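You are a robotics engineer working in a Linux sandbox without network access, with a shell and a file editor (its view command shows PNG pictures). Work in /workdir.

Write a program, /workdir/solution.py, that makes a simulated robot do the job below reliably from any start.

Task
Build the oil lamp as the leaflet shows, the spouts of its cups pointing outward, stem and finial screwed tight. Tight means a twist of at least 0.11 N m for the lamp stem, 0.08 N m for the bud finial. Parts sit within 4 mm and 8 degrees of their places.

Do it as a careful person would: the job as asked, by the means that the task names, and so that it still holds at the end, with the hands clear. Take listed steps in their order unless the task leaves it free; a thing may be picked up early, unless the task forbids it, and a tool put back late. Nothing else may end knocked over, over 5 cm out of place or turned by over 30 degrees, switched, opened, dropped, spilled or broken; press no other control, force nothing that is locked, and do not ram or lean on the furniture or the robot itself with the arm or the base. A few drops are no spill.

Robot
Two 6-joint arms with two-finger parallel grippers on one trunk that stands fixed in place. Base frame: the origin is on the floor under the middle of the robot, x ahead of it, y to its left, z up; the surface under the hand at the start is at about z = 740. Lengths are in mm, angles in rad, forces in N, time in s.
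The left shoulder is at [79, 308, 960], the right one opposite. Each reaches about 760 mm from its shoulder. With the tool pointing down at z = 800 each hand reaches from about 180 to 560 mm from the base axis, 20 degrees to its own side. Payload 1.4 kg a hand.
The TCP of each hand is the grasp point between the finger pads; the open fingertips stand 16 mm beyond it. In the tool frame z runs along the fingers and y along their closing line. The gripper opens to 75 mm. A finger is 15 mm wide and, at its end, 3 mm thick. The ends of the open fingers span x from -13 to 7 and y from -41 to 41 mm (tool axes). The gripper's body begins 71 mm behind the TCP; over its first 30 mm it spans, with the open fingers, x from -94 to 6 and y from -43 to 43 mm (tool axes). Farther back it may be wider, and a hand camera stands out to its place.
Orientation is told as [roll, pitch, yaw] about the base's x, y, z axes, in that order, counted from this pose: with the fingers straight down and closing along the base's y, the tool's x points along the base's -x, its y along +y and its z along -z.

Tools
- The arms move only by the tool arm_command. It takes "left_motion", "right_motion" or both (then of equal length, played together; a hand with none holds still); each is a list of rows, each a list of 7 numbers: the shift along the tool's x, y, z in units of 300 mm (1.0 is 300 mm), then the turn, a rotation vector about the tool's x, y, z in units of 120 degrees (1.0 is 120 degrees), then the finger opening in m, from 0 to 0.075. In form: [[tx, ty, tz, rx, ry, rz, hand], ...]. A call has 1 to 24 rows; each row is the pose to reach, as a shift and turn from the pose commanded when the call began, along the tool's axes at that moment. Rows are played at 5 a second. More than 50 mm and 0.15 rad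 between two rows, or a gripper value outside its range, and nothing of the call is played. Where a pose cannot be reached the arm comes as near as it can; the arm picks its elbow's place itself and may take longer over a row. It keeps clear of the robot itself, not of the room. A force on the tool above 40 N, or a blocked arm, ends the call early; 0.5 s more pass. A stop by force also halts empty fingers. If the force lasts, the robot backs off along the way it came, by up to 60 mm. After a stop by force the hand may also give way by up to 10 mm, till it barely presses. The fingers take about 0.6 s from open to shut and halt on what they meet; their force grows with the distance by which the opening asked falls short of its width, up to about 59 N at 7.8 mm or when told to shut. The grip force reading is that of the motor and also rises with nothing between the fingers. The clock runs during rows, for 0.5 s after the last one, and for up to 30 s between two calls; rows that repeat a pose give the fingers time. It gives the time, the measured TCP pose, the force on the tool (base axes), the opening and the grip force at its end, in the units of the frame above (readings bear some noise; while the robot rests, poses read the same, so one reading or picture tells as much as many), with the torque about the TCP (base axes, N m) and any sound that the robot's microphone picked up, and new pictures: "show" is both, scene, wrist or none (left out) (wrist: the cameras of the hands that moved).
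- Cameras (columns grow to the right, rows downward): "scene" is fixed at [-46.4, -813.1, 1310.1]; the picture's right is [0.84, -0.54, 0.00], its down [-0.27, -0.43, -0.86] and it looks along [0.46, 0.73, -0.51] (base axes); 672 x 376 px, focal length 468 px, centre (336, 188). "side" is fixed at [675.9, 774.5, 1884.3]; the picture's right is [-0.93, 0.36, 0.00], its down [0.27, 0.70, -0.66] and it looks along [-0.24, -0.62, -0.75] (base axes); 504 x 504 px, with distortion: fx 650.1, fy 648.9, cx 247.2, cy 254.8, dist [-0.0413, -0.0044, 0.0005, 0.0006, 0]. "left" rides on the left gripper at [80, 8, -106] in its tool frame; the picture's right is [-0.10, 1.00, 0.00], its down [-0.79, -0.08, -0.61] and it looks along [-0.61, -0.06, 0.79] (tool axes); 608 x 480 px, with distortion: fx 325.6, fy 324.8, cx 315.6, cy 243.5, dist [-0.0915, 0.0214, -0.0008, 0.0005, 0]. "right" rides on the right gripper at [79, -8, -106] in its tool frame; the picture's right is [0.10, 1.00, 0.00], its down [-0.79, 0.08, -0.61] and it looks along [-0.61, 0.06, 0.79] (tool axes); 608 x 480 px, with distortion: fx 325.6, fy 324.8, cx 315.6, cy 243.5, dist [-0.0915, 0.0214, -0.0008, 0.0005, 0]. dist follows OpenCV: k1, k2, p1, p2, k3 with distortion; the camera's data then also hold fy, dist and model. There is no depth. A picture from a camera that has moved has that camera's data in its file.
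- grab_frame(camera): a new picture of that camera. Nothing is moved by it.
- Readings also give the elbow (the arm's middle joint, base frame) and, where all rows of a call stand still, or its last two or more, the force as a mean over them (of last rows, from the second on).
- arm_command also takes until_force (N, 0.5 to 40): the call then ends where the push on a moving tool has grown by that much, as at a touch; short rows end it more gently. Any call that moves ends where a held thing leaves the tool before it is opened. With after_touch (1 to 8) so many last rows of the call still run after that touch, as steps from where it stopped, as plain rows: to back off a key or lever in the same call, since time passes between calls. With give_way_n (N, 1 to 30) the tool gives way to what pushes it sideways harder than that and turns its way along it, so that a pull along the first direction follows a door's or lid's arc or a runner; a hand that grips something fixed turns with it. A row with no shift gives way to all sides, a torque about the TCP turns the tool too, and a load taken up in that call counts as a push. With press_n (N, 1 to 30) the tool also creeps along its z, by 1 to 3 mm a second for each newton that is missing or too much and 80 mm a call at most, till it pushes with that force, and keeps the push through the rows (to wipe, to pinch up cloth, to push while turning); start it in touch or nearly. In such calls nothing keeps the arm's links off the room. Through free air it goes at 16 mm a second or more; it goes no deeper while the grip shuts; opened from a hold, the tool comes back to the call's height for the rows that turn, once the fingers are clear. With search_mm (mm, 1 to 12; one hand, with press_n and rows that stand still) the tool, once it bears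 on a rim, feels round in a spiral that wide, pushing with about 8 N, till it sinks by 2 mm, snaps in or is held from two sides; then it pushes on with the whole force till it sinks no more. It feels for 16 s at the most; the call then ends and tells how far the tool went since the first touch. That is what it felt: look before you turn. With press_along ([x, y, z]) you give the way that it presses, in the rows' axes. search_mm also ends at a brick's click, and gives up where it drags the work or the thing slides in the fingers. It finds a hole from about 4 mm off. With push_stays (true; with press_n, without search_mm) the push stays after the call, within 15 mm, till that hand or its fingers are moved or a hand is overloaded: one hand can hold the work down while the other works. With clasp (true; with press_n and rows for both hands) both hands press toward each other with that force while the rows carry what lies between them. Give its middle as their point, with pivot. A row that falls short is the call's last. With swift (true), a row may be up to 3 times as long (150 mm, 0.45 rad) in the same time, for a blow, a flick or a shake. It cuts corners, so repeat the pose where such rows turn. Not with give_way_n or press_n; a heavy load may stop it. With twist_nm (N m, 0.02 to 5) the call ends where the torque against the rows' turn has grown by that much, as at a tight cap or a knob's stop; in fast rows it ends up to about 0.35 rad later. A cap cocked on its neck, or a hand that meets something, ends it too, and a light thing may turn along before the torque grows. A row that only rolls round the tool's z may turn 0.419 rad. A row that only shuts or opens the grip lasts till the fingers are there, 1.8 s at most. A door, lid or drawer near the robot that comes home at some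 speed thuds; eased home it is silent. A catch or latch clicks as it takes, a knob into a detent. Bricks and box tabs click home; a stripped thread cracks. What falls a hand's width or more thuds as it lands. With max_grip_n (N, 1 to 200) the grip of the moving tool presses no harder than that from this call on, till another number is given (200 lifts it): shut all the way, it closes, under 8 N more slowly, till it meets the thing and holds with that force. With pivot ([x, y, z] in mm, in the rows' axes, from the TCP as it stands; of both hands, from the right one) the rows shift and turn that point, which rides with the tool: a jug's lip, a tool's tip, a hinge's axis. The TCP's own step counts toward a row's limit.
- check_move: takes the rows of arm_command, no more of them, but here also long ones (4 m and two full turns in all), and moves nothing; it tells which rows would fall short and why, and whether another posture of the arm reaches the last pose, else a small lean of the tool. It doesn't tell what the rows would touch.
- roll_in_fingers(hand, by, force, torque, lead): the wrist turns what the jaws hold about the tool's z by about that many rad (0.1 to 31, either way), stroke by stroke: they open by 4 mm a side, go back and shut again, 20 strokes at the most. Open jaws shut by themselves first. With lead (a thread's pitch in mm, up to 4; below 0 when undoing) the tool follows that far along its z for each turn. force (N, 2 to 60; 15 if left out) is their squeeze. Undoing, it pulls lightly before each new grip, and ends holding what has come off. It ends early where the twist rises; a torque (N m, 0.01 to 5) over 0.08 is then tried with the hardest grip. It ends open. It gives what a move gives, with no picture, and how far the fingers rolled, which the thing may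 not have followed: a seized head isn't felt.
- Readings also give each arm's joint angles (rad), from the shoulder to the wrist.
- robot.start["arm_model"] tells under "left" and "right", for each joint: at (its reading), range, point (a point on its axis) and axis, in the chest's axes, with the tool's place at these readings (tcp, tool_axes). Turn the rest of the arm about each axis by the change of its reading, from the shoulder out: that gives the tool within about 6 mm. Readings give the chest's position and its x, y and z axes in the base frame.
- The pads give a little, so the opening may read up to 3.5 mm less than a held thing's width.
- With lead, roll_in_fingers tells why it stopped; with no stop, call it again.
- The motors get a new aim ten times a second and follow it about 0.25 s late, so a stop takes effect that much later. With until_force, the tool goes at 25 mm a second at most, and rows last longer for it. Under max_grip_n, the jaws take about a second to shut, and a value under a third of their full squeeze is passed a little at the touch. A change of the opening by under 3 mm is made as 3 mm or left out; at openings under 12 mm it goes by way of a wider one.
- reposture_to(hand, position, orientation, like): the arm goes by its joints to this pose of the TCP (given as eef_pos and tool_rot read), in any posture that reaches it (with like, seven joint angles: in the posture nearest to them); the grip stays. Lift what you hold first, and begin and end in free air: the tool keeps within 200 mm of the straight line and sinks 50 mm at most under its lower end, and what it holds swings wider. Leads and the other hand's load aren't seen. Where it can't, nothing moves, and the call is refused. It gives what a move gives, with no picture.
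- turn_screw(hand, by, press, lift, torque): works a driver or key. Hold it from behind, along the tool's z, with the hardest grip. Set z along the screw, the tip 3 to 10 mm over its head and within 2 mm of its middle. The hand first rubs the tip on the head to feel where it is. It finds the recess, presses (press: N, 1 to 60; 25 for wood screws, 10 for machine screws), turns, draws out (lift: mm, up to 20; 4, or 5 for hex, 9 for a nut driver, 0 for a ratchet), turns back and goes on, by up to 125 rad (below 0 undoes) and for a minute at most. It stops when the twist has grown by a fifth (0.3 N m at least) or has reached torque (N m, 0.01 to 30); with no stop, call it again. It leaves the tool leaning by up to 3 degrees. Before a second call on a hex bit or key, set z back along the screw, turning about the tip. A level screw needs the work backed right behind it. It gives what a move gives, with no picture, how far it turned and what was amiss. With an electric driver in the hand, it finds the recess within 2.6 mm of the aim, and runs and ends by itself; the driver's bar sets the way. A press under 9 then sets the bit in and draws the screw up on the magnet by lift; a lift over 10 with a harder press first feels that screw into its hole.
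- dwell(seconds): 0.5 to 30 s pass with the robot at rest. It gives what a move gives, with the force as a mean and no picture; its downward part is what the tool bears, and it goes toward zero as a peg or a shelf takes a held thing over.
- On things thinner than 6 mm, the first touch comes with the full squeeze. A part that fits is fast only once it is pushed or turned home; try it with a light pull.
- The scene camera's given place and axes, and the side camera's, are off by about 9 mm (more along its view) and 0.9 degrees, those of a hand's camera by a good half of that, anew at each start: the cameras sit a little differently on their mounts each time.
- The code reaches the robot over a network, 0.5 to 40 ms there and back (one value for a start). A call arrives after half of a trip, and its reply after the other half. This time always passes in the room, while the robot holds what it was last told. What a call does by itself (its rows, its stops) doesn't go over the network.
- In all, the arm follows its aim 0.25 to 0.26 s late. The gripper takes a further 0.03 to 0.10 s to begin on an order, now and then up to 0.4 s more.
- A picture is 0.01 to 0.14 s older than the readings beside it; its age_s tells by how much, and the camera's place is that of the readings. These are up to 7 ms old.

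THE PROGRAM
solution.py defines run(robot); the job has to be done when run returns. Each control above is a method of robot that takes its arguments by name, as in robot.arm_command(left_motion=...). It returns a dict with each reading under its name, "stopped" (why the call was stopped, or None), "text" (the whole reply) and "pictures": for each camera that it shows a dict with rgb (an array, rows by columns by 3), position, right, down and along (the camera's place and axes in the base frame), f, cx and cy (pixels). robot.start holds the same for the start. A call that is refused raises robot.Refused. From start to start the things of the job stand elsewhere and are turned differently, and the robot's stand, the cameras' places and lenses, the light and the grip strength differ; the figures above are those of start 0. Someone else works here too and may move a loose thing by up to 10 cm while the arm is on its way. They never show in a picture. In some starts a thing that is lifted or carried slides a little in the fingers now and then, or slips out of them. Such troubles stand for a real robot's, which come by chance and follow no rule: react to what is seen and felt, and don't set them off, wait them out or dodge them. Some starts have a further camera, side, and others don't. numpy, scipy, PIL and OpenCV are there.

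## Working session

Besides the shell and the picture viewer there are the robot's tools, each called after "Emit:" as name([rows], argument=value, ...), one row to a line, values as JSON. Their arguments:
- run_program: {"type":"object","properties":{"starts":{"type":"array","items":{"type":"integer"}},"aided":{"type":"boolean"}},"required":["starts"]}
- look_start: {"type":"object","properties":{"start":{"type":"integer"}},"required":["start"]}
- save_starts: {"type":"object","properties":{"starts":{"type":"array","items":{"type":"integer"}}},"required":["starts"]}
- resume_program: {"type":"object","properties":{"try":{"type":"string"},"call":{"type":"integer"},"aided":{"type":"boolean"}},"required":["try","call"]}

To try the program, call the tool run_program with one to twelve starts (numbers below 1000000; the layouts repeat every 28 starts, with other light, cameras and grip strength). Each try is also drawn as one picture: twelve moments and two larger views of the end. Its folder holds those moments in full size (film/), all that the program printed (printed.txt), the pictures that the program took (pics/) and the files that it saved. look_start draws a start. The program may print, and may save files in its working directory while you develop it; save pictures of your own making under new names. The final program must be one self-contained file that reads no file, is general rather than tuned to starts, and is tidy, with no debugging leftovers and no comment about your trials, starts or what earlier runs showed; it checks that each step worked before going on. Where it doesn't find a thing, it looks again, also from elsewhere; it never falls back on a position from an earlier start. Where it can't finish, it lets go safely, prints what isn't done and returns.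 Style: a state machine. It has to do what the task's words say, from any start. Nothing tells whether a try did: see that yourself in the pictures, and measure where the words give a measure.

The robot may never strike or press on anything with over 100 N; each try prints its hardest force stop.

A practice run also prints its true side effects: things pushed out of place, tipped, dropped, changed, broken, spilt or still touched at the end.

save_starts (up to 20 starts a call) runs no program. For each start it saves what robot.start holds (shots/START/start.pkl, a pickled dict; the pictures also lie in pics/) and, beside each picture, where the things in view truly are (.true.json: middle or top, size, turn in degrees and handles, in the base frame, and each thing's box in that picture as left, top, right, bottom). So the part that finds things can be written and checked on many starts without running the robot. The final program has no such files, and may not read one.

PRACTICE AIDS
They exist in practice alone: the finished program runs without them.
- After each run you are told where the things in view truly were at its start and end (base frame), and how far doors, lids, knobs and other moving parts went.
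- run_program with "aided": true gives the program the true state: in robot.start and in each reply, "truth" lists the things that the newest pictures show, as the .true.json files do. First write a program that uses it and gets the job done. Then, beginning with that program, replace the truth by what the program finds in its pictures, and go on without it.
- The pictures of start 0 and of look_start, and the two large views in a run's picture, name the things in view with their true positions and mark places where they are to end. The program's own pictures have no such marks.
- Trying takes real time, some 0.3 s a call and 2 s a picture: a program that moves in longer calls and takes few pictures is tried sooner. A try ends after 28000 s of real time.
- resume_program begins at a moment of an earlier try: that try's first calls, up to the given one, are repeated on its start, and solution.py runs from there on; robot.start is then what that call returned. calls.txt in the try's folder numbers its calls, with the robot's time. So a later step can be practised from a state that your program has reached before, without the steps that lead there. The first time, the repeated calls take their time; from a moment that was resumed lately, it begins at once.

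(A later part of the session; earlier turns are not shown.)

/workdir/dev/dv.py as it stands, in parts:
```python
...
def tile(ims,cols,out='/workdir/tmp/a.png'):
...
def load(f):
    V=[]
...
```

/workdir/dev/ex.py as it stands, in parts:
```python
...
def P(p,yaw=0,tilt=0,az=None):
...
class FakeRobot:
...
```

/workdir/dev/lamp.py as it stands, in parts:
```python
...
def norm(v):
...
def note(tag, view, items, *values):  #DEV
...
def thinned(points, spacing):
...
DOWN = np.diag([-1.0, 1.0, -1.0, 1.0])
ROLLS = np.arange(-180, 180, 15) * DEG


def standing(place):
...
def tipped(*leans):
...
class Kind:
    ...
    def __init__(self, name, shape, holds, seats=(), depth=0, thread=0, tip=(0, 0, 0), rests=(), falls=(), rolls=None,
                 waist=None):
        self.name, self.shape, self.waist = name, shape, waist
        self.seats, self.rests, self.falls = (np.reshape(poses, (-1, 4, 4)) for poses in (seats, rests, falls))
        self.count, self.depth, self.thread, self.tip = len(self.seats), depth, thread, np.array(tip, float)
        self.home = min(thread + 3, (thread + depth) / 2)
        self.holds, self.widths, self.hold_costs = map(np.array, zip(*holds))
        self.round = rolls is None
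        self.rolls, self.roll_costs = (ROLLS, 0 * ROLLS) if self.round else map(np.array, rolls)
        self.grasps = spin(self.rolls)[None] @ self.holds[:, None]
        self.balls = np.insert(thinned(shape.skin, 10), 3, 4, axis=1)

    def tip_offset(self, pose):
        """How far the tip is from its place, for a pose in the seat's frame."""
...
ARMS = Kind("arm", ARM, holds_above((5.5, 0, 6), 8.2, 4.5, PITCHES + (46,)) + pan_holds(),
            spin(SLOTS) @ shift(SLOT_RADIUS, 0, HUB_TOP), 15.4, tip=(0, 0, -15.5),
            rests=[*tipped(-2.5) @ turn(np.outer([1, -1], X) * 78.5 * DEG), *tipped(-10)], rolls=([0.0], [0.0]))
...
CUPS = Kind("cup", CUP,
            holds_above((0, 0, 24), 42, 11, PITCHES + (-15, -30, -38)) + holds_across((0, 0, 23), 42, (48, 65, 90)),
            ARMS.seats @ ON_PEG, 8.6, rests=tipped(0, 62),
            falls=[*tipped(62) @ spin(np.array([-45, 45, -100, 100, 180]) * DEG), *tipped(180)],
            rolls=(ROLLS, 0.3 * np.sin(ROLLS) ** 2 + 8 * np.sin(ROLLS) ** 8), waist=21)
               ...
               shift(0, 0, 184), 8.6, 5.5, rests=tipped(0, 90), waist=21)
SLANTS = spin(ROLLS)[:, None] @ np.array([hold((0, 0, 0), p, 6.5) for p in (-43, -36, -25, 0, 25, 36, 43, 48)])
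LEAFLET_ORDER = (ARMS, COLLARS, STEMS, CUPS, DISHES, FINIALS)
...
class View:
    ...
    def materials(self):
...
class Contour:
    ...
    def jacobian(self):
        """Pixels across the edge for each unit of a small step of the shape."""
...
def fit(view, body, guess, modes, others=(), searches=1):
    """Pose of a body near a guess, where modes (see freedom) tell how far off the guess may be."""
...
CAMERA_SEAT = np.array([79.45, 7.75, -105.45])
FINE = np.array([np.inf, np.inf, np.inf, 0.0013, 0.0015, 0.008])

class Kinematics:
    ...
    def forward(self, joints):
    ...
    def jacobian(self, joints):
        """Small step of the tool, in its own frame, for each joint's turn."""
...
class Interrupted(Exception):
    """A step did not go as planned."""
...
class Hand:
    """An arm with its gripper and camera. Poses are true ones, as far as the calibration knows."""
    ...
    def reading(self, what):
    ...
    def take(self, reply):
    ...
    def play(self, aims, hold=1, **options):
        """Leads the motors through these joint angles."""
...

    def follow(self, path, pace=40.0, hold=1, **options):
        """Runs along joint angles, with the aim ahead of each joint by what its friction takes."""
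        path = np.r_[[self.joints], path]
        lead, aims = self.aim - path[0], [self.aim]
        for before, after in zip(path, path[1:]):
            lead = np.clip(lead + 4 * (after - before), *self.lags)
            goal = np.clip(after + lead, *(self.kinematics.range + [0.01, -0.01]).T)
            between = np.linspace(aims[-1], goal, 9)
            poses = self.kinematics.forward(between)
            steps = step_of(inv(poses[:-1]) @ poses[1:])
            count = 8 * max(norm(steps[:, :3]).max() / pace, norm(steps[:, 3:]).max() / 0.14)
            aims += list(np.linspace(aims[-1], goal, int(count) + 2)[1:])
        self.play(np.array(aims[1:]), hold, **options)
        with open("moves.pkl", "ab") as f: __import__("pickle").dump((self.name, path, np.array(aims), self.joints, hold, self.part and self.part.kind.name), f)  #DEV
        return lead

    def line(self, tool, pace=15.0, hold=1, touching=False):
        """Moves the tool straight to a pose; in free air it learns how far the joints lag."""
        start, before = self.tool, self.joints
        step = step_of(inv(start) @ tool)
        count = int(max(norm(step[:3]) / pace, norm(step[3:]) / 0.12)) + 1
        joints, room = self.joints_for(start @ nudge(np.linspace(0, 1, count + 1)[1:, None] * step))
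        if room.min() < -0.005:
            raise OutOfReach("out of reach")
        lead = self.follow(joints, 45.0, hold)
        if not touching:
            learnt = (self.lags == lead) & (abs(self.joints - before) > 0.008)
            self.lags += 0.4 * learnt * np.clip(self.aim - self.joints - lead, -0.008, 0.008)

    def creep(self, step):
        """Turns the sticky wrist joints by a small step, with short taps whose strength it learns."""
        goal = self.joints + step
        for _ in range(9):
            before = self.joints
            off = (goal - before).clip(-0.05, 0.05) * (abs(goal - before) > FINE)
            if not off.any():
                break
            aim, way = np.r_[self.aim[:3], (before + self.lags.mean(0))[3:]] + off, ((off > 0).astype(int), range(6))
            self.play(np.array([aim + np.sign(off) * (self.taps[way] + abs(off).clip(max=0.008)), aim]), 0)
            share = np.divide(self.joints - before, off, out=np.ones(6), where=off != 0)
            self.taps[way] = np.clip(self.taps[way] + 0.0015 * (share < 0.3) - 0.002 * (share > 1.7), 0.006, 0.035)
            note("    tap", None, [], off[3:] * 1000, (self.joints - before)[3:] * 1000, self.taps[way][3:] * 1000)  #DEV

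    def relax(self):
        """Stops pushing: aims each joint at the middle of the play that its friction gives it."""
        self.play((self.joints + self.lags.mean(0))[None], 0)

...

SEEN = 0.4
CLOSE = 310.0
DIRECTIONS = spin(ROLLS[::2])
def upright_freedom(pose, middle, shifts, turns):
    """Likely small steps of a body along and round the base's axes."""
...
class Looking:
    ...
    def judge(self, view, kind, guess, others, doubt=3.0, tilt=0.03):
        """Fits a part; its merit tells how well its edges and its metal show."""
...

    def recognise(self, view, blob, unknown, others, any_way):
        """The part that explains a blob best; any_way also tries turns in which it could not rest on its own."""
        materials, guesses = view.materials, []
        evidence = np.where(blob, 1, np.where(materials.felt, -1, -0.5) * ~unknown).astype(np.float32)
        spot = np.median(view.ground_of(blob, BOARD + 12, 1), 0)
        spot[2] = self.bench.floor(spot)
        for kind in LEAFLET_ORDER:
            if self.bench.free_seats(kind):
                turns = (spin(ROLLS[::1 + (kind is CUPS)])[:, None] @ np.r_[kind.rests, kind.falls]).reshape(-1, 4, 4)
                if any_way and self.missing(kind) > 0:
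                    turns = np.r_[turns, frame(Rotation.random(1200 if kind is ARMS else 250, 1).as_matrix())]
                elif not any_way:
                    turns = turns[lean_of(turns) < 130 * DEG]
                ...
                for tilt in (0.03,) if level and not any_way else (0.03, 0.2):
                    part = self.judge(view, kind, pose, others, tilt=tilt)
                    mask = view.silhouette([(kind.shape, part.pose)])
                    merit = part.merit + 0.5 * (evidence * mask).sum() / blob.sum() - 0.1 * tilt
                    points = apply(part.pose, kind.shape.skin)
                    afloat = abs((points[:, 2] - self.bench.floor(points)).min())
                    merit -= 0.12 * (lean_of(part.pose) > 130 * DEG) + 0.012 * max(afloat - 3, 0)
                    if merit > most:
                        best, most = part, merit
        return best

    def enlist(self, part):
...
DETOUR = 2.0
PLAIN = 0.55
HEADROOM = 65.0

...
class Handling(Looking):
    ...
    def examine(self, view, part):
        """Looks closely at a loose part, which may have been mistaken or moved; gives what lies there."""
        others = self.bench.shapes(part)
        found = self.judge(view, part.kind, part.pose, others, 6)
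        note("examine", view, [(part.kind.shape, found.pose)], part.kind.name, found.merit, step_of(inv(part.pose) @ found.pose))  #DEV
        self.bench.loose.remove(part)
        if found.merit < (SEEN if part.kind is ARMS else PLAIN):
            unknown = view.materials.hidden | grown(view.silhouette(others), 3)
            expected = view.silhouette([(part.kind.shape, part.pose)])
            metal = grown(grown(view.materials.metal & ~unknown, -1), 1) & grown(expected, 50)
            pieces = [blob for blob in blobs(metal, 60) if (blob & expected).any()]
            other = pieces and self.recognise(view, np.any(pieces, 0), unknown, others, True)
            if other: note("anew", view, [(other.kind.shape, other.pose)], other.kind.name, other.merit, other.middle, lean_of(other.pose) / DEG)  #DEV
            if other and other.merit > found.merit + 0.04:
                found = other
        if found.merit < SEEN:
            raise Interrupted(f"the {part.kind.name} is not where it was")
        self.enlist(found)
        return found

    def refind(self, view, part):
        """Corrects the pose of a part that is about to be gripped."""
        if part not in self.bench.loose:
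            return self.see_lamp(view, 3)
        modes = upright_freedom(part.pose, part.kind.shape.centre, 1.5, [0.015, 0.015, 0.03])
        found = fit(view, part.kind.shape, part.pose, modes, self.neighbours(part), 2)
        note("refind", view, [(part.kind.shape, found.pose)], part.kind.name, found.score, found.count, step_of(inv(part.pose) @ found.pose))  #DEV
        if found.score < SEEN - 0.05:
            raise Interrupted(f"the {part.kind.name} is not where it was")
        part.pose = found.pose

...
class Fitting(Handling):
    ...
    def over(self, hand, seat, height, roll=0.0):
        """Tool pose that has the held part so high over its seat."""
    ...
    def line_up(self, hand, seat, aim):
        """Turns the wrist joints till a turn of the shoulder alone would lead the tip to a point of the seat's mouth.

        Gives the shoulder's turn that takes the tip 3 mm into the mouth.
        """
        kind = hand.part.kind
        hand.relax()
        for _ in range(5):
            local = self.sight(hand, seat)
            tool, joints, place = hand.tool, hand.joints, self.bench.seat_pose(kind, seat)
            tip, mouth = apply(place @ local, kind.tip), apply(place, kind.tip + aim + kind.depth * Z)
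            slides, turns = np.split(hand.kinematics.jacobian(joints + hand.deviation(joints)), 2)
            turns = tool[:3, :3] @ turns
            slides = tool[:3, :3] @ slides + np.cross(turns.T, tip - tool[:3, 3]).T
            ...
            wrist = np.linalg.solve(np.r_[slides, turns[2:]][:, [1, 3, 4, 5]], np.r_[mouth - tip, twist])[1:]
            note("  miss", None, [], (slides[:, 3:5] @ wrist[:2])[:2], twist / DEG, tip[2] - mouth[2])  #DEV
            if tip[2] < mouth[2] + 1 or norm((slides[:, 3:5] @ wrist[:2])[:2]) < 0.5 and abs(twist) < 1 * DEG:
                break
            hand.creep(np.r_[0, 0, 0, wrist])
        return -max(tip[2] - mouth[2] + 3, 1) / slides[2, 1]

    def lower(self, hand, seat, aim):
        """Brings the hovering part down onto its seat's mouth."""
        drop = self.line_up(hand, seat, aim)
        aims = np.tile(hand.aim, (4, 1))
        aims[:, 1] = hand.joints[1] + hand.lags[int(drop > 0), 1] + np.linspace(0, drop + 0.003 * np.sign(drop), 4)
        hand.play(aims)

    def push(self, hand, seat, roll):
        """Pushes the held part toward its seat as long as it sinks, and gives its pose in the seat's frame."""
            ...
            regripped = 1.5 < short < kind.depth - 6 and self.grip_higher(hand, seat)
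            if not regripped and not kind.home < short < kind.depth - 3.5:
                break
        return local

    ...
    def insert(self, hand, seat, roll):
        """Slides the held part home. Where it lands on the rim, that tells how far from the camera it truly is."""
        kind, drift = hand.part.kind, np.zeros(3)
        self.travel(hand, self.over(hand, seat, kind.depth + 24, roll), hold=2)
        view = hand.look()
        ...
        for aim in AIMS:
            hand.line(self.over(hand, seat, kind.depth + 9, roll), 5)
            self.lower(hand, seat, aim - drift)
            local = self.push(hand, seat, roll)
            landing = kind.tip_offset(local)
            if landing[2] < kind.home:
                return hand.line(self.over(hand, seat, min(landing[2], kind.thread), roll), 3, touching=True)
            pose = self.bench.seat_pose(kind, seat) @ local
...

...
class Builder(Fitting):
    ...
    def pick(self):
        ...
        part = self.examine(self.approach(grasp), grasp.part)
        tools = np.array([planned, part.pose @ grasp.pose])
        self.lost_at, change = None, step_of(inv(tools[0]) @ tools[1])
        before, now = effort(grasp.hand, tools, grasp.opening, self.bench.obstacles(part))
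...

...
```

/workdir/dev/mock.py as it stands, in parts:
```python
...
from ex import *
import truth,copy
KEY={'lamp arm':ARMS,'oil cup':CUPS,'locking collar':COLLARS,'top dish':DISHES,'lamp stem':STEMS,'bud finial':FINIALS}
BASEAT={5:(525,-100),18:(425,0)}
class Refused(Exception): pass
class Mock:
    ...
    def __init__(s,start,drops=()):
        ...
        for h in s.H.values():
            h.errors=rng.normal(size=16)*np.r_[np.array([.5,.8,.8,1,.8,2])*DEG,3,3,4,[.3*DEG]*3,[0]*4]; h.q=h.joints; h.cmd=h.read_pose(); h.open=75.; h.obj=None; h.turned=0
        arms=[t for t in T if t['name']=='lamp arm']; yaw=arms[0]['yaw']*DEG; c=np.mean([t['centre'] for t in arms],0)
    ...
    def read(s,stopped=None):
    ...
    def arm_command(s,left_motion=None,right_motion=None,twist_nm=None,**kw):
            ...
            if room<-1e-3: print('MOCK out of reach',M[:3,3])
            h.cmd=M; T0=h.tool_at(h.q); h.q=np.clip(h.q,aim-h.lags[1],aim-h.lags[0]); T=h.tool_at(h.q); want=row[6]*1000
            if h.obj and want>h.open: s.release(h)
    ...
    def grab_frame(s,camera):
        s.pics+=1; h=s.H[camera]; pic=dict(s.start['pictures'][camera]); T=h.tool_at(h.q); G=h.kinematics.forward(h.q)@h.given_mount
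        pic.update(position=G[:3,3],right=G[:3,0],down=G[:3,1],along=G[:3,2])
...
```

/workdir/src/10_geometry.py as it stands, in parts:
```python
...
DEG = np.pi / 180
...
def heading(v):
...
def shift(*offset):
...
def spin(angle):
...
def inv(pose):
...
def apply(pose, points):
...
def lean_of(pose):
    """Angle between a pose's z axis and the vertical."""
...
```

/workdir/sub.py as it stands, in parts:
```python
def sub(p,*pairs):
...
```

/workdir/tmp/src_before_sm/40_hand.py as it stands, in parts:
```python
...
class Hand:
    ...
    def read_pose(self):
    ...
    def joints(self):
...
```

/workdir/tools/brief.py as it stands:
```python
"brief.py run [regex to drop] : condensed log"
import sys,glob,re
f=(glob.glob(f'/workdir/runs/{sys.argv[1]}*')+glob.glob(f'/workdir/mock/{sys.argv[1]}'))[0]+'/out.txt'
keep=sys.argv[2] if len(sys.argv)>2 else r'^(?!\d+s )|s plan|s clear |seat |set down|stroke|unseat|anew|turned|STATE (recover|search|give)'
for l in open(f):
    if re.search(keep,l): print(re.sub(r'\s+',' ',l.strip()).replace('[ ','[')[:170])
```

Emit:
resume_program(try="037_start75", call=427)

```text
start 75: the program ran to its end; ended at 625 s after 27 calls; force stops 0; side effects: none; picture: runs/040_start75/film.png
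truly, at the start (base frame, mm): lamp arm middle [699.0, -156.0, 780.0], turned -45.0 degrees; oil cup middle [171.0, -662.0, 754.0], turned -59.0 degrees; lamp arm middle [669.0, -185.0, 780.0], turned -45.0 degrees; oil cup middle [487.0, -475.0, 762.0], turned -136.0 degrees; lamp arm middle [639.0, -215.0, 780.0], turned -45.0 degrees; oil cup middle [94.0, -529.0, 762.0], turned -154.0 degrees; lamp arm middle [610.0, -245.0, 780.0], turned -45.0 degrees; oil cup middle [223.0, -408.0, 762.0], turned -139.0 degrees; lamp arm middle [580.0, -274.0, 780.0], turned -45.0 degrees; oil cup middle [277.0, -309.0, 762.0], turned -53.0 degrees; locking collar middle [571.0, -65.0, 757.0], turned 12.0 degrees; top dish middle [287.0, -618.0, 761.0], turned -145.0 degrees; lamp stem middle [555.0, -499.0, 754.0], turned -15.0 degrees; bud finial middle [232.0, -692.0, 758.0], turned -121.0 degrees; oil lamp base middle [442.0, -371.0, 805.0], turned -135.0 degrees; red felt board middle [435.0, -364.0, 762.0], turned -135.0 degrees
truly, at the end (base frame, mm): lamp arm middle [405.0, -415.0, 821.0], turned -122.0 degrees; oil cup middle [171.0, -662.0, 754.0], turned -59.0 degrees; lamp arm middle [378.0, -351.0, 821.0], turned 166.0 degrees; oil cup middle [273.0, -495.0, 762.0], turned 105.0 degrees; lamp arm middle [474.0, -410.0, 821.0], turned -50.0 degrees; oil cup middle [94.0, -529.0, 762.0], turned -154.0 degrees; lamp arm middle [490.0, -342.0, 821.0], turned 22.0 degrees; oil cup middle [223.0, -408.0, 762.0], turned -139.0 degrees; lamp arm middle [431.0, -306.0, 821.0], turned 94.0 degrees; oil cup middle [277.0, -309.0, 762.0], turned -53.0 degrees; locking collar middle [437.0, -365.0, 844.0], turned 30.0 degrees; top dish middle [287.0, -618.0, 761.0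], turned -145.0 degrees; lamp stem middle [190.0, -80.0, 57.0], turned 87.0 degrees; bud finial middle [236.0, -695.0, 758.0], turned -80.0 degrees; oil lamp base middle [436.0, -365.0, 805.0], turned -68.0 degrees; red felt board middle [435.0, -364.0, 762.0], turned -135.0 degrees
```

```bash
cd /workdir && cat runs/040_start75/out.txt | cut -c1-250; python - <<'E'
import pickle
R=[]
f=open('runs/037_start75/moves.pkl','rb')
while True:
    try: R.append(pickle.load(f))
    except EOFError: break
print(len(R))
L=open('runs/037_start75/calls.txt').read().split('\n'); print(len(L)); print([l for l in L if 'repost' in l])
E
```

```text
sync q [-19.4 -24.8 144.7  34.2  90.4 -25. ] rep [144.6  34.3] lag [ 1.  1. -1.  3.  1. -3.] F [0.1, 1.0, 0.0] [0.04, -0.02, -0.02] None []
up q [-19.5 -28.  140.1  40.3  90.4 -24.9] rep [140.   40.3] lag [  2.   7. -19.  15.  -0.  -5.] F [1.0, 1.1, -0.7] [-0.03, -0.08, -0.02] None []
there q [-60.4  -4.6 137.3  19.9  89.8   0.2] rep [137.3  19.9] lag [ -0.   7. -19.  -8.  -5.   5.] F [-1.8, 2.9, -1.3] [0.05, 0.03, 0.01] None []
 q [-60.4  -4.5 137.   17.4  89.8   0.2] rep [137.   17.4] lag [ -1.   6. -13. -18.  -5.   6.] F [-1.1, 1.6, -0.3] [0.05, 0.03, 0.01] None []
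 q [-60.4  -4.5 137.   14.2  89.7   0.2] rep [137.   14.3] lag [  0.   6. -14. -14.  -3.   6.] F [-1.0, 2.0, -0.6] [0.05, 0.07, -0.01] None []
 q [-60.4  -4.5 136.8  11.7  89.7   0.1] rep [136.8  11.7] lag [ -1.   6. -10. -22.  -3.   7.] F [-1.4, 2.6, -1.2] [0.03, 0.02, -0.02] None []
 q [-60.4  -4.6 137.    8.2  89.6   0.2] rep [136.8   8.3] lag [  0.   6. -12. -13.  -1.   5.] F [-0.1, 2.0, 0.2] [0.04, 0.02, 0.02] None []
 q [-60.4  -4.5 136.8   5.9  89.6   0.2] rep [136.8   5.9] lag [  1.   5.  -9. -27.  -2.   5.] F [-0.8, 1.6, -0.7] [0.02, 0.08, -0.03] None []
 q [-60.5  -4.5 136.8   2.2  89.5   0.1] rep [136.8   2.2] lag [  2.   5. -10. -13.   1.   7.] F [-0.6, 1.3, 0.4] [0.03, 0.02, -0.01] None []
 q [-60.5  -4.6 136.9  -0.3  89.5   0.2] rep [136.8  -0.2] lag [  2.   7. -11. -22.   1.   6.] F [-1.5, 1.4, 0.1] [0.05, 0.05, -0.02] None []
 q [-60.5  -4.6 136.7  -3.7  89.4   0.1] rep [136.8  -3.8] lag [  2.   7.  -8. -16.   2.   8.] F [-0.3, 1.6, 0.4] [-0.01, 0.07, 0.02] None []
 q [-60.5  -4.5 136.8  -6.3  89.4   0.1] rep [136.7  -6.2] lag [  1.   6. -10. -22.   2.   8.] F [-0.8, 1.4, 0.4] [0.09, 0.04, -0.02] None []
 q [-60.5  -4.6 136.8  -9.4  89.4   0. ] rep [136.7  -9.4] lag [  2.   6.  -9. -21.   2.   8.] F [-0.5, 1.9, 0.1] [0.07, 0.06, -0.05] None []
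 q [-60.5  -4.6 136.8 -12.9  89.5   0.1] rep [136.7 -12.8] lag [  2.   7. -10. -12.   1.   8.] F [-0.2, 2.3, 0.1] [0.05, 0.12, -0.04] None []
 q [-60.5  -4.5 136.8 -15.6  89.5   0.1] rep [136.7 -15.5] lag [  1.   6. -10. -17.   1.   8.] F [0.0, 1.3, -0.2] [0.05, 0.08, -0.01] None []
246
570
['1 0.8 s reposture_to', '3 5.9 s reposture_to', '52 98.1 s reposture_to', '393 558.6 s reposture_to', '447 629.8 s reposture_to', '452 636.0 s reposture_to', '524 768.8 s reposture_to']
```

```bash
cd /workdir && sed -n '382,394p' runs/037_start75/calls.txt; cat > solution.py <<'E'
import sys,traceback; sys.path.insert(0,'/workdir/dev')
from ex import *
def run(robot):
    sys.stdout=open('out.txt','w',buffering=1)
    now=robot.start; robot.start=pickle.load(open('/workdir/shots/19/start.pkl','rb')); h=Hand(robot,'right'); robot.start=now
    h.take(now); h.asked=0
    f=open('/workdir/runs/037_start75/moves.pkl','rb'); R=[pickle.load(f) for _ in range(165)]
    h.aim=R[162][2][-1]; h.synced=True
    def say(tag): print(tag,'q',(h.joints/DEG).round(1),'lag',((h.aim-h.joints)*1000).round(),'F',h.reading('contact_force'),h.reading('moment'),h.reading('opening'),h.reply['stopped'],[k for k in h.reply if not k.startswith(('left','right','chest','stop','text','time','pict'))])
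    try:
        say('start'); h.play(h.aim[None],2); say('hold')
        cv2.imwrite('a.png',robot.grab_frame(camera='scene')['pictures']['scene']['rgb'][...,::-1])
        h.play(R[163][2][1:],1); say('line'); h.play(h.aim[None],2); say('hold')
        cv2.imwrite('b.png',robot.grab_frame(camera='scene')['pictures']['scene']['rgb'][...,::-1])
        for d in [-1]*4+[1]*4:
            h.play((h.aim+np.array([0,0,0,d,0,0])*DEG)[None],2); say(d)
        h.follow(np.array([[-10,-12,130,10,90,0],[-40,-12,130,10,90,0],[-40,-5,137,10,90,0]])*DEG,hold=2); say('there')
        for d in [-3]*6+[3]*3:
            h.play((h.aim+np.array([0,0,0,d,0,0])*DEG)[None],2); say(d)
    except Exception: print(traceback.format_exc())
E
```

```text
382 543.8 s arm_command
383 543.9 s grab_frame
384 549.6 s arm_command
385 551.1 s arm_command
386 551.1 s grab_frame
387 553.0 s arm_command
388 553.8 s arm_command
389 553.8 s grab_frame
390 555.5 s arm_command
391 556.9 s arm_command
392 557.8 s arm_command
393 558.6 s reposture_to
394 560.2 s arm_command
```

Emit:
resume_program(try="037_start75", call=386)

```text
start 75: the program ran to its end; ended at 577 s after 23 calls; force stops 0; side effects: diya stem is still touched; picture: runs/041_start75/film.png
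truly, at the start (base frame, mm): lamp arm middle [699.0, -156.0, 780.0], turned -45.0 degrees; oil cup middle [171.0, -662.0, 754.0], turned -59.0 degrees; lamp arm middle [669.0, -185.0, 780.0], turned -45.0 degrees; oil cup middle [487.0, -475.0, 762.0], turned -136.0 degrees; lamp arm middle [639.0, -215.0, 780.0], turned -45.0 degrees; oil cup middle [94.0, -529.0, 762.0], turned -154.0 degrees; lamp arm middle [610.0, -245.0, 780.0], turned -45.0 degrees; oil cup middle [223.0, -408.0, 762.0], turned -139.0 degrees; lamp arm middle [580.0, -274.0, 780.0], turned -45.0 degrees; oil cup middle [277.0, -309.0, 762.0], turned -53.0 degrees; locking collar middle [571.0, -65.0, 757.0], turned 12.0 degrees; top dish middle [287.0, -618.0, 761.0], turned -145.0 degrees; lamp stem middle [555.0, -499.0, 754.0], turned -15.0 degrees; bud finial middle [232.0, -692.0, 758.0], turned -121.0 degrees; oil lamp base middle [442.0, -371.0, 805.0], turned -135.0 degrees; red felt board middle [435.0, -364.0, 762.0], turned -135.0 degrees
truly, at the end (base frame, mm): lamp arm middle [404.0, -415.0, 821.0], turned -122.0 degrees; oil cup middle [171.0, -662.0, 754.0], turned -59.0 degrees; lamp arm middle [378.0, -351.0, 821.0], turned 166.0 degrees; oil cup middle [273.0, -495.0, 762.0], turned 105.0 degrees; lamp arm middle [474.0, -410.0, 821.0], turned -50.0 degrees; oil cup middle [94.0, -529.0, 762.0], turned -154.0 degrees; lamp arm middle [490.0, -342.0, 821.0], turned 22.0 degrees; oil cup middle [223.0, -408.0, 762.0], turned -139.0 degrees; lamp arm middle [431.0, -306.0, 821.0], turned 94.0 degrees; oil cup middle [277.0, -309.0, 762.0], turned -53.0 degrees; locking collar middle [436.0, -365.0, 844.0], turned 31.0 degrees; top dish middle [287.0, -618.0, 761.0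], turned -145.0 degrees; lamp stem middle [343.0, -537.0, 905.0], turned 150.0 degrees; bud finial middle [236.0, -695.0, 758.0], turned -80.0 degrees; oil lamp base middle [435.0, -365.0, 805.0], turned -68.0 degrees; red felt board middle [435.0, -364.0, 762.0], turned -135.0 degrees
```

```bash
cd /workdir && cp tmp/devsol.py solution.py; cat runs/041_start75/out.txt | cut -c1-250
```

```text
start q [ -9.2  -6.3 135.1   4.2  91.   -0.3] lag [  3. -28.  12. -44.  -2.  10.] F [3.4, -0.5, -1.5] [-0.04, 0.07, -0.02] 22.0 None ['taken', 'arm_model']
hold q [ -9.2  -6.4 135.1   4.2  91.   -0.4] lag [  3. -28.  12. -44.  -1.  10.] F [2.8, -0.3, -1.9] [-0.03, 0.06, 0.0] 22.0 None []
line q [ -9.5  -3.3 137.5  -0.2  90.2  -0.5] lag [ -5.   4.  16. -47. -10.  -5.] F [-0.7, -0.1, 1.5] [-0.01, 0.07, -0.07] 22.0 None []
hold q [ -9.5  -3.2 137.5  -0.3  90.3  -0.4] lag [ -5.   3.  17. -47. -12.  -6.] F [-0.6, 0.8, 0.7] [0.02, 0.1, -0.02] 22.0 None []
-1 q [ -9.6  -3.1 137.7  -1.   90.   -0.5] lag [ -4.   1.  13. -52.  -7.  -4.] F [-1.6, 0.8, 0.3] [-0.01, 0.12, 0.0] 22.0 None []
-1 q [ -9.6  -3.1 137.8  -2.5  89.9  -0.6] lag [ -3.   1.  10. -43.  -6.  -3.] F [0.9, 0.7, -0.1] [0.0, 0.11, -0.03] 22.0 None []
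-1 q [ -9.6  -3.1 137.9  -3.1  90.   -0.6] lag [ -3.   1.   8. -49.  -7.  -3.] F [-0.1, 0.7, 0.3] [0.03, 0.09, -0.06] 22.0 None []
-1 q [ -9.6  -3.1 138.   -4.6  89.9  -0.6] lag [ -3.   1.   7. -42.  -5.  -3.] F [0.9, 0.8, 0.4] [0.01, 0.1, -0.04] 22.0 None []
1 q [ -9.6  -3.1 138.1  -4.6  90.   -0.6] lag [ -3.   1.   5. -24.  -6.  -3.] F [0.7, 0.3, 0.0] [-0.02, 0.08, -0.05] 22.0 None []
1 q [ -9.6  -3.1 138.1  -4.4  90.   -0.6] lag [-3.  0.  6. -9. -6. -3.] F [0.2, 0.0, -0.2] [0.01, -0.05, -0.04] 22.0 None []
1 q [ -9.6  -3.1 138.1  -3.9  90.   -0.5] lag [-3.  1.  5. -2. -7. -4.] F [-1.0, 0.3, 0.1] [-0.03, -0.05, -0.04] 22.0 None []
1 q [ -9.6  -3.1 138.1  -2.5  90.   -0.6] lag [-3.  1.  6. -8. -8. -4.] F [-0.3, 0.8, -0.1] [0.0, -0.02, -0.01] 22.0 None []
there q [-40.4  -4.2 137.4  11.   89.6   0.3] lag [ -0.   0.   1. -10.  -0.   3.] F [0.4, -0.8, 0.2] [0.0, -0.02, 0.04] 22.0 None []
-3 q [-40.4  -4.2 137.4   9.4  89.6   0.3] lag [  0.   0.  -0. -34.  -0.   4.] F [0.4, -0.2, -0.1] [0.07, 0.06, -0.04] 22.0 None []
-3 q [-40.3  -4.2 137.5   6.5  89.5   0.3] lag [ -1.   0.  -1. -36.  -0.   4.] F [-0.5, 1.1, -0.6] [0.05, 0.12, -0.02] 22.0 None []
-3 q [-40.4  -4.2 137.5   3.6  89.6   0.3] lag [  1.  -1.  -1. -38.  -0.   5.] F [-1.5, 1.4, -0.4] [0.03, 0.08, -0.01] 22.0 None []
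-3 q [-40.3  -3.9 137.4   1.   89.6   0.3] lag [ -2.  -6.  -0. -44.  -1.   4.] F [-1.6, 0.7, -1.3] [0.04, 0.08, 0.0] 22.0 None []
-3 q [-40.3  -3.8 137.3  -2.1  89.5   0.3] lag [ -2.  -6.   1. -43.   1.   3.] F [-0.3, 0.3, 0.0] [0.06, 0.07, 0.02] 22.0 None []
-3 q [-40.4  -3.8 137.4  -5.5  89.4   0.3] lag [  1.  -6.  -0. -36.   2.   3.] F [-0.2, 0.1, -1.1] [0.03, 0.09, 0.01] 22.0 None []
3 q [-40.4  -3.9 137.4  -4.2  89.5   0.3] lag [ 0. -5. -0. -6.  1.  4.] F [-0.1, 0.3, -0.9] [-0.02, -0.04, 0.0] 22.0 None []
3 q [-40.5  -3.9 137.4  -1.3  89.5   0.3] lag [ 2. -5. -0. -4.  1.  3.] F [-0.8, 0.3, -0.8] [-0.07, -0.05, 0.01] 22.0 None []
3 q [-40.6  -3.9 137.4   1.4  89.5   0.4] lag [ 3. -5. -0.  2.  2.  3.] F [0.4, 0.6, -0.6] [-0.07, -0.04, -0.03] 22.0 None []
```

```bash
cd /workdir && cat > /tmp/l3.py <<'E'
import sys,glob; sys.path.insert(0,'/workdir/dev')
from ex import *
st=pickle.load(open('/workdir/shots/19/start.pkl','rb')); H={n:Hand(FakeRobot(st),n) for n in('left','right')}
D=[]
for d in sorted(glob.glob('/workdir/runs/03[3-7]*')):
    R=[]
    try: f=open(d+'/moves.pkl','rb')
    except Exception: continue
    while True:
        try: R.append(pickle.load(f))
        except EOFError: break
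    for m in R:
        if len(m)<6 or m[4]<1: continue
        k=H[m[0]].kinematics; q=m[3]; J=k.jacobian(q); T=k.forward(q); up=(T[:3,:3]@J[:3])[2]   # dz/dq
        last=m[1][-1]-m[1][max(len(m[1])-3,0)]; mv=q-m[1][0]; s=np.where((abs(mv)>0.02)&(mv*last>0)&(abs(last)>.008),np.sign(mv),0)
        dz=T[2,3]-k.forward(m[1][0])[2,3]; far=norm(T[:3,3]-k.forward(m[1][0])[:3,3])
        if far>60 or dz>10: D.append((m[5] or 'none',(m[2][-1]-q)*1000,s,up))
for kind in ('none','arm','collar','stem','cup','dish','finial'):
    E=[e for e in D if e[0]==kind]; out=[]
    for j in range(6):
        A=np.array([[e[2][j],e[3][j]/100] for e in E if e[2][j]]); b=np.array([e[1][j] for e in E if e[2][j]])
        if len(b)<4: out.append('-'); continue
        r=least_squares(lambda x:np.r_[A@x-b,0.3*x[1]],[10,0],loss='soft_l1',f_scale=4); out.append(f'{r.x[0]:3.0f} {r.x[1]:5.1f} ±{np.median(abs(r.fun)):.0f} n{len(b)} L{np.std(A[:,1]):.1f}')
    print(f'{kind:7}',' | '.join(out[1:5]))
E
python /tmp/l3.py; python - <<'E'
import sys; sys.path.insert(0,'/workdir/dev')
from ex import *
for k in LEAFLET_ORDER:
    s=k.shape; P=s.points[s.faces]; print(k.name, abs(np.einsum('ij,ij->i',P[:,0],np.cross(P[:,1],P[:,2])).sum()/6)*8.5e-3)
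E
```

```text
none     20   0.3 ±5 n1101 L1.0 |  14   0.9 ±5 n1145 L0.6 |  13   2.3 ±5 n1139 L0.5 |   9   4.1 ±3 n454 L0.4
arm      20   2.2 ±4 n226 L0.8 |  12   2.2 ±5 n274 L0.4 |  10   9.8 ±5 n260 L0.4 |  11   5.8 ±3 n56 L0.2
collar   19   2.4 ±6 n19 L1.1 |  13   1.1 ±5 n23 L0.6 |   9  16.6 ±4 n21 L0.5 | -
stem     22   3.2 ±3 n54 L0.7 |  13   1.7 ±3 n38 L0.7 |  10  17.2 ±4 n46 L0.6 |  12  20.3 ±2 n6 L0.8
cup      20   1.9 ±5 n115 L1.1 |  12   1.2 ±5 n121 L0.5 |   9   4.0 ±4 n109 L0.5 |  11  12.4 ±3 n15 L0.3
dish     18   2.7 ±6 n15 L0.7 |  13   3.7 ±5 n12 L0.6 |   9  -7.1 ±2 n9 L0.5 | -
finial   20   2.0 ±4 n36 L1.2 |  12   2.1 ±5 n45 L0.8 |  12   8.4 ±5 n47 L0.8 |   2  -2.2 ±5 n12 L0.3
arm 88.3209519060065
collar 114.06903607541597
stem 173.33343948181673
cup 88.28446897293047
dish 151.93700499460041
finial 84.1189191122051
```

```bash
cd /workdir && python - <<'E'
from sub import sub
sub('27',("""SLANTS = spin""","""LEANS = np.array([spin(k * 2 * np.pi / count) @ tipped(lean)[0]
                  for lean, count in ((0, 1), (22, 6), (45, 10), (68, 12)) for k in range(count)])
SLANTS = spin"""),
("""        self.balls = np.insert(thinned(shape.skin, 10), 3, 4, axis=1)
""","""        self.balls = np.insert(thinned(shape.skin, 10), 3, 4, axis=1)
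        self.weight = abs(np.linalg.det(shape.points[shape.faces]).sum()) / 6 * BRASS_WEIGHT
"""),
("""ROLLS = np.arange(-180, 180, 15) * DEG
""","""ROLLS = np.arange(-180, 180, 15) * DEG
BRASS_WEIGHT = 8.3e-5
"""))
sub('40',("""FINE = np""","""STIFFNESS = np.repeat([60e3, 10e3], 3)
FINE = np"""),
("""    def follow(self, path, pace=40.0, hold=1, **options):
        \"\"\"Runs along joint angles, with the aim ahead of each joint by what its friction takes.\"\"\"
        path = np.r_[[self.joints], path]
        lead, aims = self.aim - path[0], [self.aim]
        for before, after in zip(path, path[1:]):
            lead = np.clip(lead + 4 * (after - before), *self.lags)
            goal = np.clip(after + lead, *(self.kinematics.range + [0.01, -0.01]).T)
""","""    def bearing(self, joints):
        \"\"\"The aim at which the motors would hold these joint angles under the held part, were there no friction.\"\"\"
        if not self.part:
            return joints
        middle = apply(self.held, self.part.kind.shape.centre)
        heights = apply(self.kinematics.forward(joints + 1e-5 * np.eye(7, 6)), middle)[:, 2]
        return joints + self.part.kind.weight * (heights[:6] - heights[6]) / 1e-5 / STIFFNESS

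    def follow(self, path, pace=40.0, hold=1, **options):
        \"\"\"Runs along joint angles, with the aim ahead of each joint by what its friction takes.\"\"\"
        path = np.r_[[self.joints], path]
        lead, aims = self.aim - self.bearing(self.joints), [self.aim]
        for before, after in zip(path, path[1:]):
            lead = np.clip(lead + 4 * (after - before), *self.lags)
            goal = np.clip(self.bearing(after) + lead, *(self.kinematics.range + [0.01, -0.01]).T)
"""),
("np.clip(self.aim - self.joints - lead, -0.008, 0.008)","np.clip(self.aim - self.bearing(self.joints) - lead, -0.008, 0.008)"),
("""            aim, way = np.r_[self.aim[:3], (before + self.lags.mean(0))[3:]] + off, ((off > 0).astype(int), range(6))
""","""            aim = np.r_[self.aim[:3], (self.bearing(before) + self.lags.mean(0))[3:]] + off
            way = (off > 0).astype(int), range(6)
"""),
("self.play((self.joints + self.lags.mean(0))[None], 0)","self.play((self.bearing(self.joints) + self.lags.mean(0))[None], 0)"))
sub('70',("""        Gives the shoulder's turn that takes the tip 3 mm into the mouth.
""","""        Gives the shoulder's turn that takes the tip 3 mm into the mouth, or None if it is beside the mouth and too low.
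"""),
("""            note("  miss", None, [], (slides[:, 3:5] @ wrist[:2])[:2], twist / DEG, tip[2] - mouth[2])  #DEV
            if tip[2] < mouth[2] + 1 or norm((slides[:, 3:5] @ wrist[:2])[:2]) < 0.5 and abs(twist) < 1 * DEG:
                break
""","""            miss, low = norm(slides[:2, 3:5] @ wrist[:2]), tip[2] < mouth[2] + 1
            note("  miss", None, [], (slides[:, 3:5] @ wrist[:2])[:2], twist / DEG, tip[2] - mouth[2])  #DEV
            if low and miss > 3.5:
                return None
            if low or miss < 0.5 and abs(twist) < 1 * DEG:
                break
"""),
("""    def lower(self, hand, seat, aim):
        \"\"\"Brings the hovering part down onto its seat's mouth.\"\"\"
        drop = self.line_up(hand, seat, aim)
        aims = np.tile(hand.aim, (4, 1))
        aims[:, 1] = hand.joints[1] + hand.lags[int(drop > 0), 1] + np.linspace(0, drop + 0.003 * np.sign(drop), 4)
        hand.play(aims)
""","""    def lower(self, hand, drop):
        \"\"\"Brings the hovering part down by a turn of the shoulder alone.\"\"\"
        aims, start = np.tile(hand.aim, (4, 1)), hand.bearing(hand.joints)[1] + hand.lags[int(drop > 0), 1]
        aims[:, 1] = start + np.linspace(0, drop + 0.003 * np.sign(drop), 4)
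        hand.play(aims)
"""),
("""        kind, drift = hand.part.kind, np.zeros(3)
""","""        kind, drift, hover = hand.part.kind, np.zeros(3), 9
"""),
("""            hand.line(self.over(hand, seat, kind.depth + 9, roll), 5)
            self.lower(hand, seat, aim - drift)
            local = self.push(hand, seat, roll)
            landing = kind.tip_offset(local)
            if landing[2] < kind.home:
""","""            hand.line(self.over(hand, seat, kind.depth + hover, roll), 5)
            drop = self.line_up(hand, seat, aim - drift)
            if drop is None:
                hand.line(shift(0, 0, 18) @ hand.tool, 4, touching=True)
                hover += 4
                continue
            self.lower(hand, drop)
            local = self.push(hand, seat, roll)
            landing = kind.tip_offset(local)
            if landing[2] < kind.home and norm(landing[:2]) < 5:
"""),
("""            if not regripped and not kind.home < short < kind.depth - 3.5:
""","""            if not regripped and not kind.home < short < kind.depth - 3.5 or norm(kind.tip_offset(local)[:2]) > 6:
"""))
sub('55',("""SEEN = 0.4
""","""SEEN, PLAIN = 0.4, 0.55
"""),
("""    def recognise(self, view, blob, unknown, others, any_way):""","""    def retilt(self, view, part, others):
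        \"\"\"Where a short round part matches badly, tries whether it leans some other way at the same place.\"\"\"
        kind = part.kind
        if part.merit > PLAIN or not len(kind.falls):
            return part
        fits = [fit(view, kind.shape, guess, upright_freedom(guess, kind.shape.centre, 4, 0.15), others, 2)
                for guess in shift(part.middle - apply(LEANS, kind.shape.centre)) @ LEANS]
        fits.sort(key=lambda each: -each.score)
        other = max((self.judge(view, kind, each.pose, others, 2) for each in fits[:4]), key=lambda each: each.merit)
        note("retilt", view, [(kind.shape, other.pose)], kind.name, part.merit, other.merit, other.middle, lean_of(other.pose) / DEG, heading(other.pose[:3, 2]) / DEG)  #DEV
        return other if other.merit > part.merit + 0.05 else part

    def recognise(self, view, blob, unknown, others, any_way):"""),
("""        materials, guesses = view.materials, []
""","""        materials, guesses = view.materials, []
        blob = binary_fill_holes(blob) & (blob | ~materials.felt)
"""),
("""                        best, most = part, merit
        return best
""","""                        best, most = part, merit
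        return best and self.retilt(view, best, others)
"""))
sub('60',("""PLAIN = 0.55
""",""),
("""        self.bench.loose.remove(part)
        if found.merit < (SEEN if part.kind is ARMS else PLAIN):""","""        self.bench.loose.remove(part)
        found = self.retilt(view, found, others)
        if found.merit < (SEEN if part.kind is ARMS else PLAIN):"""),
("""        if found.merit < SEEN:
            raise Interrupted(f"the {part.kind.name} is not where it was")
""","""        change = inv(part.pose) @ found.pose
        agrees = found.kind is part.kind and norm(found.middle - part.middle) < 9 and lean_of(change) < 9 * DEG
        if found.merit < SEEN - 0.1 * agrees:
            raise Interrupted(f"the {part.kind.name} is not where it was")
"""),
("        if found.score < SEEN - 0.05:\n            raise Interrupted(f\"the {part.kind.name} is not where","        if found.score < min(SEEN - 0.05, 0.7 * part.merit):\n            raise Interrupted(f\"the {part.kind.name} is not where"))
sub('80',("""        tools = np.array([planned, part.pose @ grasp.pose])
""","""        if part.kind.round or part.kind is CUPS and not self.direct and self.attempts > 4:
            grasp = grasp._replace(pose=spin(heading((inv(part.pose) @ grasp.part.pose)[:3, 0])) @ grasp.pose)
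        tools = np.array([planned, part.pose @ grasp.pose])
"""))
E
grep -n "import" src/10_geometry.py; cat sub.py; cat tools/build.py
```

```text
7:import contextlib
8:import copy
9:import functools
10:import time
11:from collections import namedtuple
13:import cv2
14:import numpy as np
15:from scipy.optimize import least_squares
16:from scipy.sparse.csgraph import dijkstra
17:from scipy.spatial import cKDTree
18:from scipy.spatial.transform import Rotation
def sub(p,*pairs):
    p=p if '/' in p else __import__('glob').glob(f'/workdir/src/{p}*')[0]
    s=open(p).read()
    for a,b in pairs:
        assert a in s,(p,a); s=s.replace(a,b)
    open(p,'w').write(s)
import glob,sys,re
src=''.join(open(f).read() for f in sorted(glob.glob('/workdir/src/*.py')))
open('/workdir/dev/lamp.py','w').write(src)
if 'final' in sys.argv:
    out=''.join(l for l in src.splitlines(True) if not l.rstrip().endswith('#DEV'))
    open('/workdir/solution.py','w').write(out.rstrip()+'\n')
```

```bash
cd /workdir && python - <<'E'
from sub import sub
sub('10',("from scipy.optimize","from scipy.ndimage import binary_fill_holes\nfrom scipy.optimize"))
sub('/workdir/dev/mock.py',("h.cmd=h.read_pose()","h.cmd=h.kinematics.forward(h.joints)"),("G=h.kinematics.forward(h.q)@h.given_mount","G=h.camera_bias@h.kinematics.forward(h.q)@h.given_mount"),("import truth,copy\n","import truth,copy\ntime.sleep=lambda s:None\n"))
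E
python tools/build.py; cp tmp/devsol.py solution.py; cd dev; timeout 500 python mock.py 47; cd ..; python tools/brief.py m_start47 | tail -30
```

```text
47 126s calls 734 pics 235 rows 3413 fitted 6 bumps 0 0 
74s set down arm right [477.2 -153.85 765.3 ] 10.00 2.93 16
75s plan arm [478. -193.57 766.36] left True -54.00 1.67 0.00 2.50 0.00
75s stroke arm right 3.22 5.00 1.00
79s turned -60.00 [0.05 -0. 0. ] -60.00 [-1.27 0.08 0.12]
79s plan arm [478. -193.57 766.36] right True 0.00 0.57 0.00 0.44 0.00
80s seat arm right 2 1.71 0.00 0.09
83s plan collar [569.89 -64.44 756.9 ] right True 0.00 0.75 0.00 0.00 0.00
pick: the fingers missed the collar
84s STATE recover
89s plan collar [570.43 -64.22 756.52] right True 0.00 0.95 0.00 0.00 0.00
90s seat collar right 0 0.00 -135.00 19.99
93s plan stem [523.75 -120.75 760.36] right True 0.00 2.04 0.01 0.00 0.00
94s seat stem right 0 0.00 45.00 47.21
mount: the stem does not go into its seat
117s STATE recover
121s seat stem right 0 0.00 45.00 46.03
mount: the stem may not sit in its place
126s STATE recover
131s unseated#201 0.07 [4.53 0.68 5.43][-4.33 -9.93 0.87]
recover: the stem does not sit in its place
131s STATE recover
136s STATE search
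not found: stem
143s STATE search
not found: stem
167s STATE search
not found: stem
201s STATE give_up
Not done: 1 x stem not fitted; 5 x cup not fitted; 1 x dish not fitted; 1 x finial not fitted
REAL 126.31529879570007
```

```bash
cd /workdir && grep -n -A45 "seat stem" mock/m_start47/out.txt | cut -c1-150 | head -60;  grep -B8 "fingers missed" mock/m_start47/out.txt | cut -c1-150
```

```text
344:94s seat stem right 0 0.00 45.00 47.21
345-95s held#139 0.67 0.67 192 [-0.26 0.08 0.37][-0.02 0.04 -0. ]
346-95s lamp#140 0.60 547 [ 0.33 -0.13 0.01][-0.08 -0.04 -0.05]
347-96s sight#141 0.60 0.68 [10.36 8.58 32.8 ][ 1.1 -3.35 45.07] [0, 0, 0]
348-96s   miss [-10.37   2.01] 0.00 22.59
349-96s     tap [48.1  0.  -0. ] [28.04 -0.    0.  ] [ 7.  9. 19.]
350-96s     tap [20.06  0.   -0.  ] [ 0.84 -0.    0.  ] [ 8.5  9.  19. ]
351-96s     tap [19.22  0.   -0.  ] [ 1.52 -0.    0.  ] [10.  9. 19.]
352-96s     tap [17.7  0.  -0. ] [ 1.55 -0.    0.  ] [11.5  9.  19. ]
353-96s     tap [16.15  0.   -0.  ] [ 0.05 -0.    0.  ] [13.  9. 19.]
354-96s     tap [16.1  0.  -0. ] [ 0. -0.  0.] [14.5  9.  19. ]
355-96s     tap [16.1  0.  -0. ] [ 0. -0.  0.] [16.  9. 19.]
356-96s     tap [16.1  0.  -0. ] [ 0. -0.  0.] [17.5  9.  19. ]
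357-96s     tap [16.1  0.  -0. ] [ 0. -0.  0.] [19.  9. 19.]
358-96s sight#142 0.60 0.68 [ 4.83 4.13 27.55][ 0.59 -1.58 45.06] [0, 0, 0]
359-96s   miss [-3.06  0.47] 0.00 17.34
360-96s     tap [13.79  0.   -0.  ] [-2.31  0.   -0.  ] [20.5  9.  19. ]
361-96s     tap [16.1  0.  -0. ] [-0.07  0.   -0.  ] [22.  9. 19.]
362-96s     tap [16.17  0.   -0.  ] [-0.  0. -0.] [23.5  9.  19. ]
363-96s     tap [16.17  0.   -0.  ] [-0.  0. -0.] [25.  9. 19.]
364-96s     tap [16.17  0.   -0.  ] [-0.  0. -0.] [26.5  9.  19. ]
365-96s     tap [16.17  0.   -0.  ] [-0.  0. -0.] [28.  9. 19.]
366-96s     tap [16.17  0.   -0.  ] [-0.  0. -0.] [29.5  9.  19. ]
367-96s     tap [16.17  0.   -0.  ] [ 0. -0.  0.] [31.  9. 19.]
368-96s     tap [16.17  0.   -0.  ] [-0.  0.  0.] [32.5  9.  19. ]
369-96s sight#143 0.60 0.68 [ 5.23 4.45 27.93][ 0.63 -1.72 45.06] [0, 0, 0]
370-96s   miss [-3.59  0.58] 0.00 17.72
371-96s     tap [16.23  0.   -0.  ] [ 0.06 -0.    0.  ] [34.  9. 19.]
372-96s     tap [16.17  0.   -0.  ] [ 0. -0.  0.] [35.  9. 19.]
373-96s     tap [16.17  0.   -0.  ] [ 0. -0.  0.] [35.  9. 19.]
374-96s     tap [16.17  0.   -0.  ] [ 0. -0.  0.] [35.  9. 19.]
375-97s     tap [16.17  0.   -0.  ] [ 0. -0.  0.] [35.  9. 19.]
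376-97s     tap [16.17  0.   -0.  ] [ 0. -0.  0.] [35.  9. 19.]
377-97s     tap [16.17  0.   -0.  ] [-0.  0. -0.] [35.  9. 19.]
378-97s     tap [16.17  0.   -0.  ] [-0.  0.  0.] [35.  9. 19.]
379-97s     tap [16.17  0.   -0.  ] [ 0. -0.  0.] [35.  9. 19.]
380-97s sight#144 0.60 0.68 [ 5.21 4.45 27.93][ 0.62 -1.73 45.06] [0, 0, 0]
381-97s   miss [-3.57  0.57] 0.00 17.72
382-97s     tap [16.13  0.   -0.  ] [-0.04  0.   -0.  ] [35.  9. 19.]
383-97s     tap [16.17  0.   -0.  ] [-0.  0. -0.] [35.  9. 19.]
384-97s     tap [16.17  0.   -0.  ] [-0.  0. -0.] [35.  9. 19.]
385-97s     tap [16.17  0.   -0.  ] [-0.  0. -0.] [35.  9. 19.]
386-97s     tap [16.17  0.   -0.  ] [-0.  0. -0.] [35.  9. 19.]
387-97s     tap [16.17  0.   -0.  ] [-0.  0. -0.] [35.  9. 19.]
388-97s     tap [16.17  0.   -0.  ] [-0.  0. -0.] [35.  9. 19.]
389-97s     tap [16.17  0.   -0.  ] [0. 0. 0.] [35.  9. 19.]
--
745:121s seat stem right 0 0.00 45.00 46.03
746-122s held#186 0.68 0.68 192 [-0.21 0.01 0.35][-0.06 0.91 -0.1 ]
747-122s lamp#187 0.61 630 [ 0.33 -0.19 -0.19][-0.09 -0.11 -0.05]
748-122s sight#188 0.60 0.68 [ 6.33 5.21 25.97][ 0.63 -1.88 45. ] [0, 0, 0]
749-122s   miss [-5.53  1.07] 0.00 15.76
750-122s     tap [25.11  0.   -0.  ] [16.93 -0.    0.  ] [35.  6. 19.]
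751-122s     tap [ 8.18  0.   -0.  ] [ 0.52 -0.    0.  ] [35.  6. 19.]
752-122s     tap [ 7.66  0.   -0.  ] [ 0.02 -0.    0.  ] [35.  6. 19.]
753-122s     tap [ 7.65  0.   -0.  ] [ 0. -0.  0.] [35.  6. 19.]
754-122s     tap [ 7.64  0.   -0.  ] [ 0. -0.  0.] [35.  6. 19.]
755-122s     tap [ 7.64  0.   -0.  ] [ 0. -0.  0.] [35.  6. 19.]
756-122s     tap [ 7.64  0.   -0.  ] [ 0. -0.  0.] [35.  6. 19.]
757-123s     tap [ 7.64  0.   -0.  ] [-0.  0. -0.] [35.  6. 19.]
83s STATE choose
83s STATE plan
83s plan collar [569.89 -64.44 756.9 ] right True 0.00 0.75 0.00 0.00 0.00
83s STATE pick
84s examine#118 collar 0.76 [-0.47 -0.21 -0.27][-0.04 -0.19 0.92]
84s refind#119 collar 0.77 216 [-0.04 -0.02 -0.11][-0.08 0.  0.11]
84s at grasp [0.48 0.  1.57][-0.01 0.09 0.05] [0, 0, 0]
84s grip 37.14
pick: the fingers missed the collar
```

```bash
cd /workdir && python - <<'E'
from sub import sub
sub('40',("""            self.taps[way] = np.clip(""","""            self.lags += 0.004 * np.sign(off) * (share < 0.3) * (self.taps[way] > 0.027)
            self.taps[way] = np.clip("""))
E
python tools/build.py; cd dev; (timeout 500 python mock.py 47 > /tmp/m47.txt &) ; cp mock.py mock2.py; python - <<'E'
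s=open('mock2.py').read()
s=s.replace("h.cmd=M; T0=","h.part=h.obj if h.obj and h.obj is not s.b.lamp and not h.handle else None; aim=aim-(h.bearing(h.q)-h.q)\n            h.cmd=M; T0=")
open('mock2.py','w').write(s)
E
timeout 500 python mock2.py 54; cp mock2.py mock.py; sleep 30; cat /tmp/m47.txt; cd ..; python tools/brief.py m_start47 '^(?!\d+s )';  python tools/brief.py m_start54 '^(?!\d+s )|retilt'
```

```text
54 223s calls 463 pics 193 rows 2711 fitted 14 bumps 0 0 
47 197s calls 372 pics 192 rows 2732 fitted 6 bumps 0 0 
pick: the fingers missed the collar
tighten: the fingers missed the stem
recover: the stem does not sit in its place
not found: stem
not found: stem
not found: stem
Not done: 1 x stem not fitted; 5 x cup not fitted; 1 x dish not fitted; 1 x finial not fitted
REAL 197.0935959815979
52s retilt#32 cup 0.53 0.53 [414.56 -389.18 753.64] 0.25 169.65
tighten: out of reach
turn: out of reach
187s retilt#210 cup 0.25 0.74 [703.4 -191.55 754.99] 62.28 -89.42
192s retilt#212 cup 0.50 0.50 [703.89 -191.08 754.65] 62.16 -89.23
199s retilt#213 cup 0.23 0.29 [685.43 -215.64 759.54] 68.28 -24.99
205s retilt#219 cup 0.52 0.52 [572.51 -301.24 763.99] 62.05 -118.71
211s retilt#220 cup 0.52 0.52 [572.52 -301.23 763.99] 62.06 -118.72
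The lamp is built.
REAL 223.22911834716797
```

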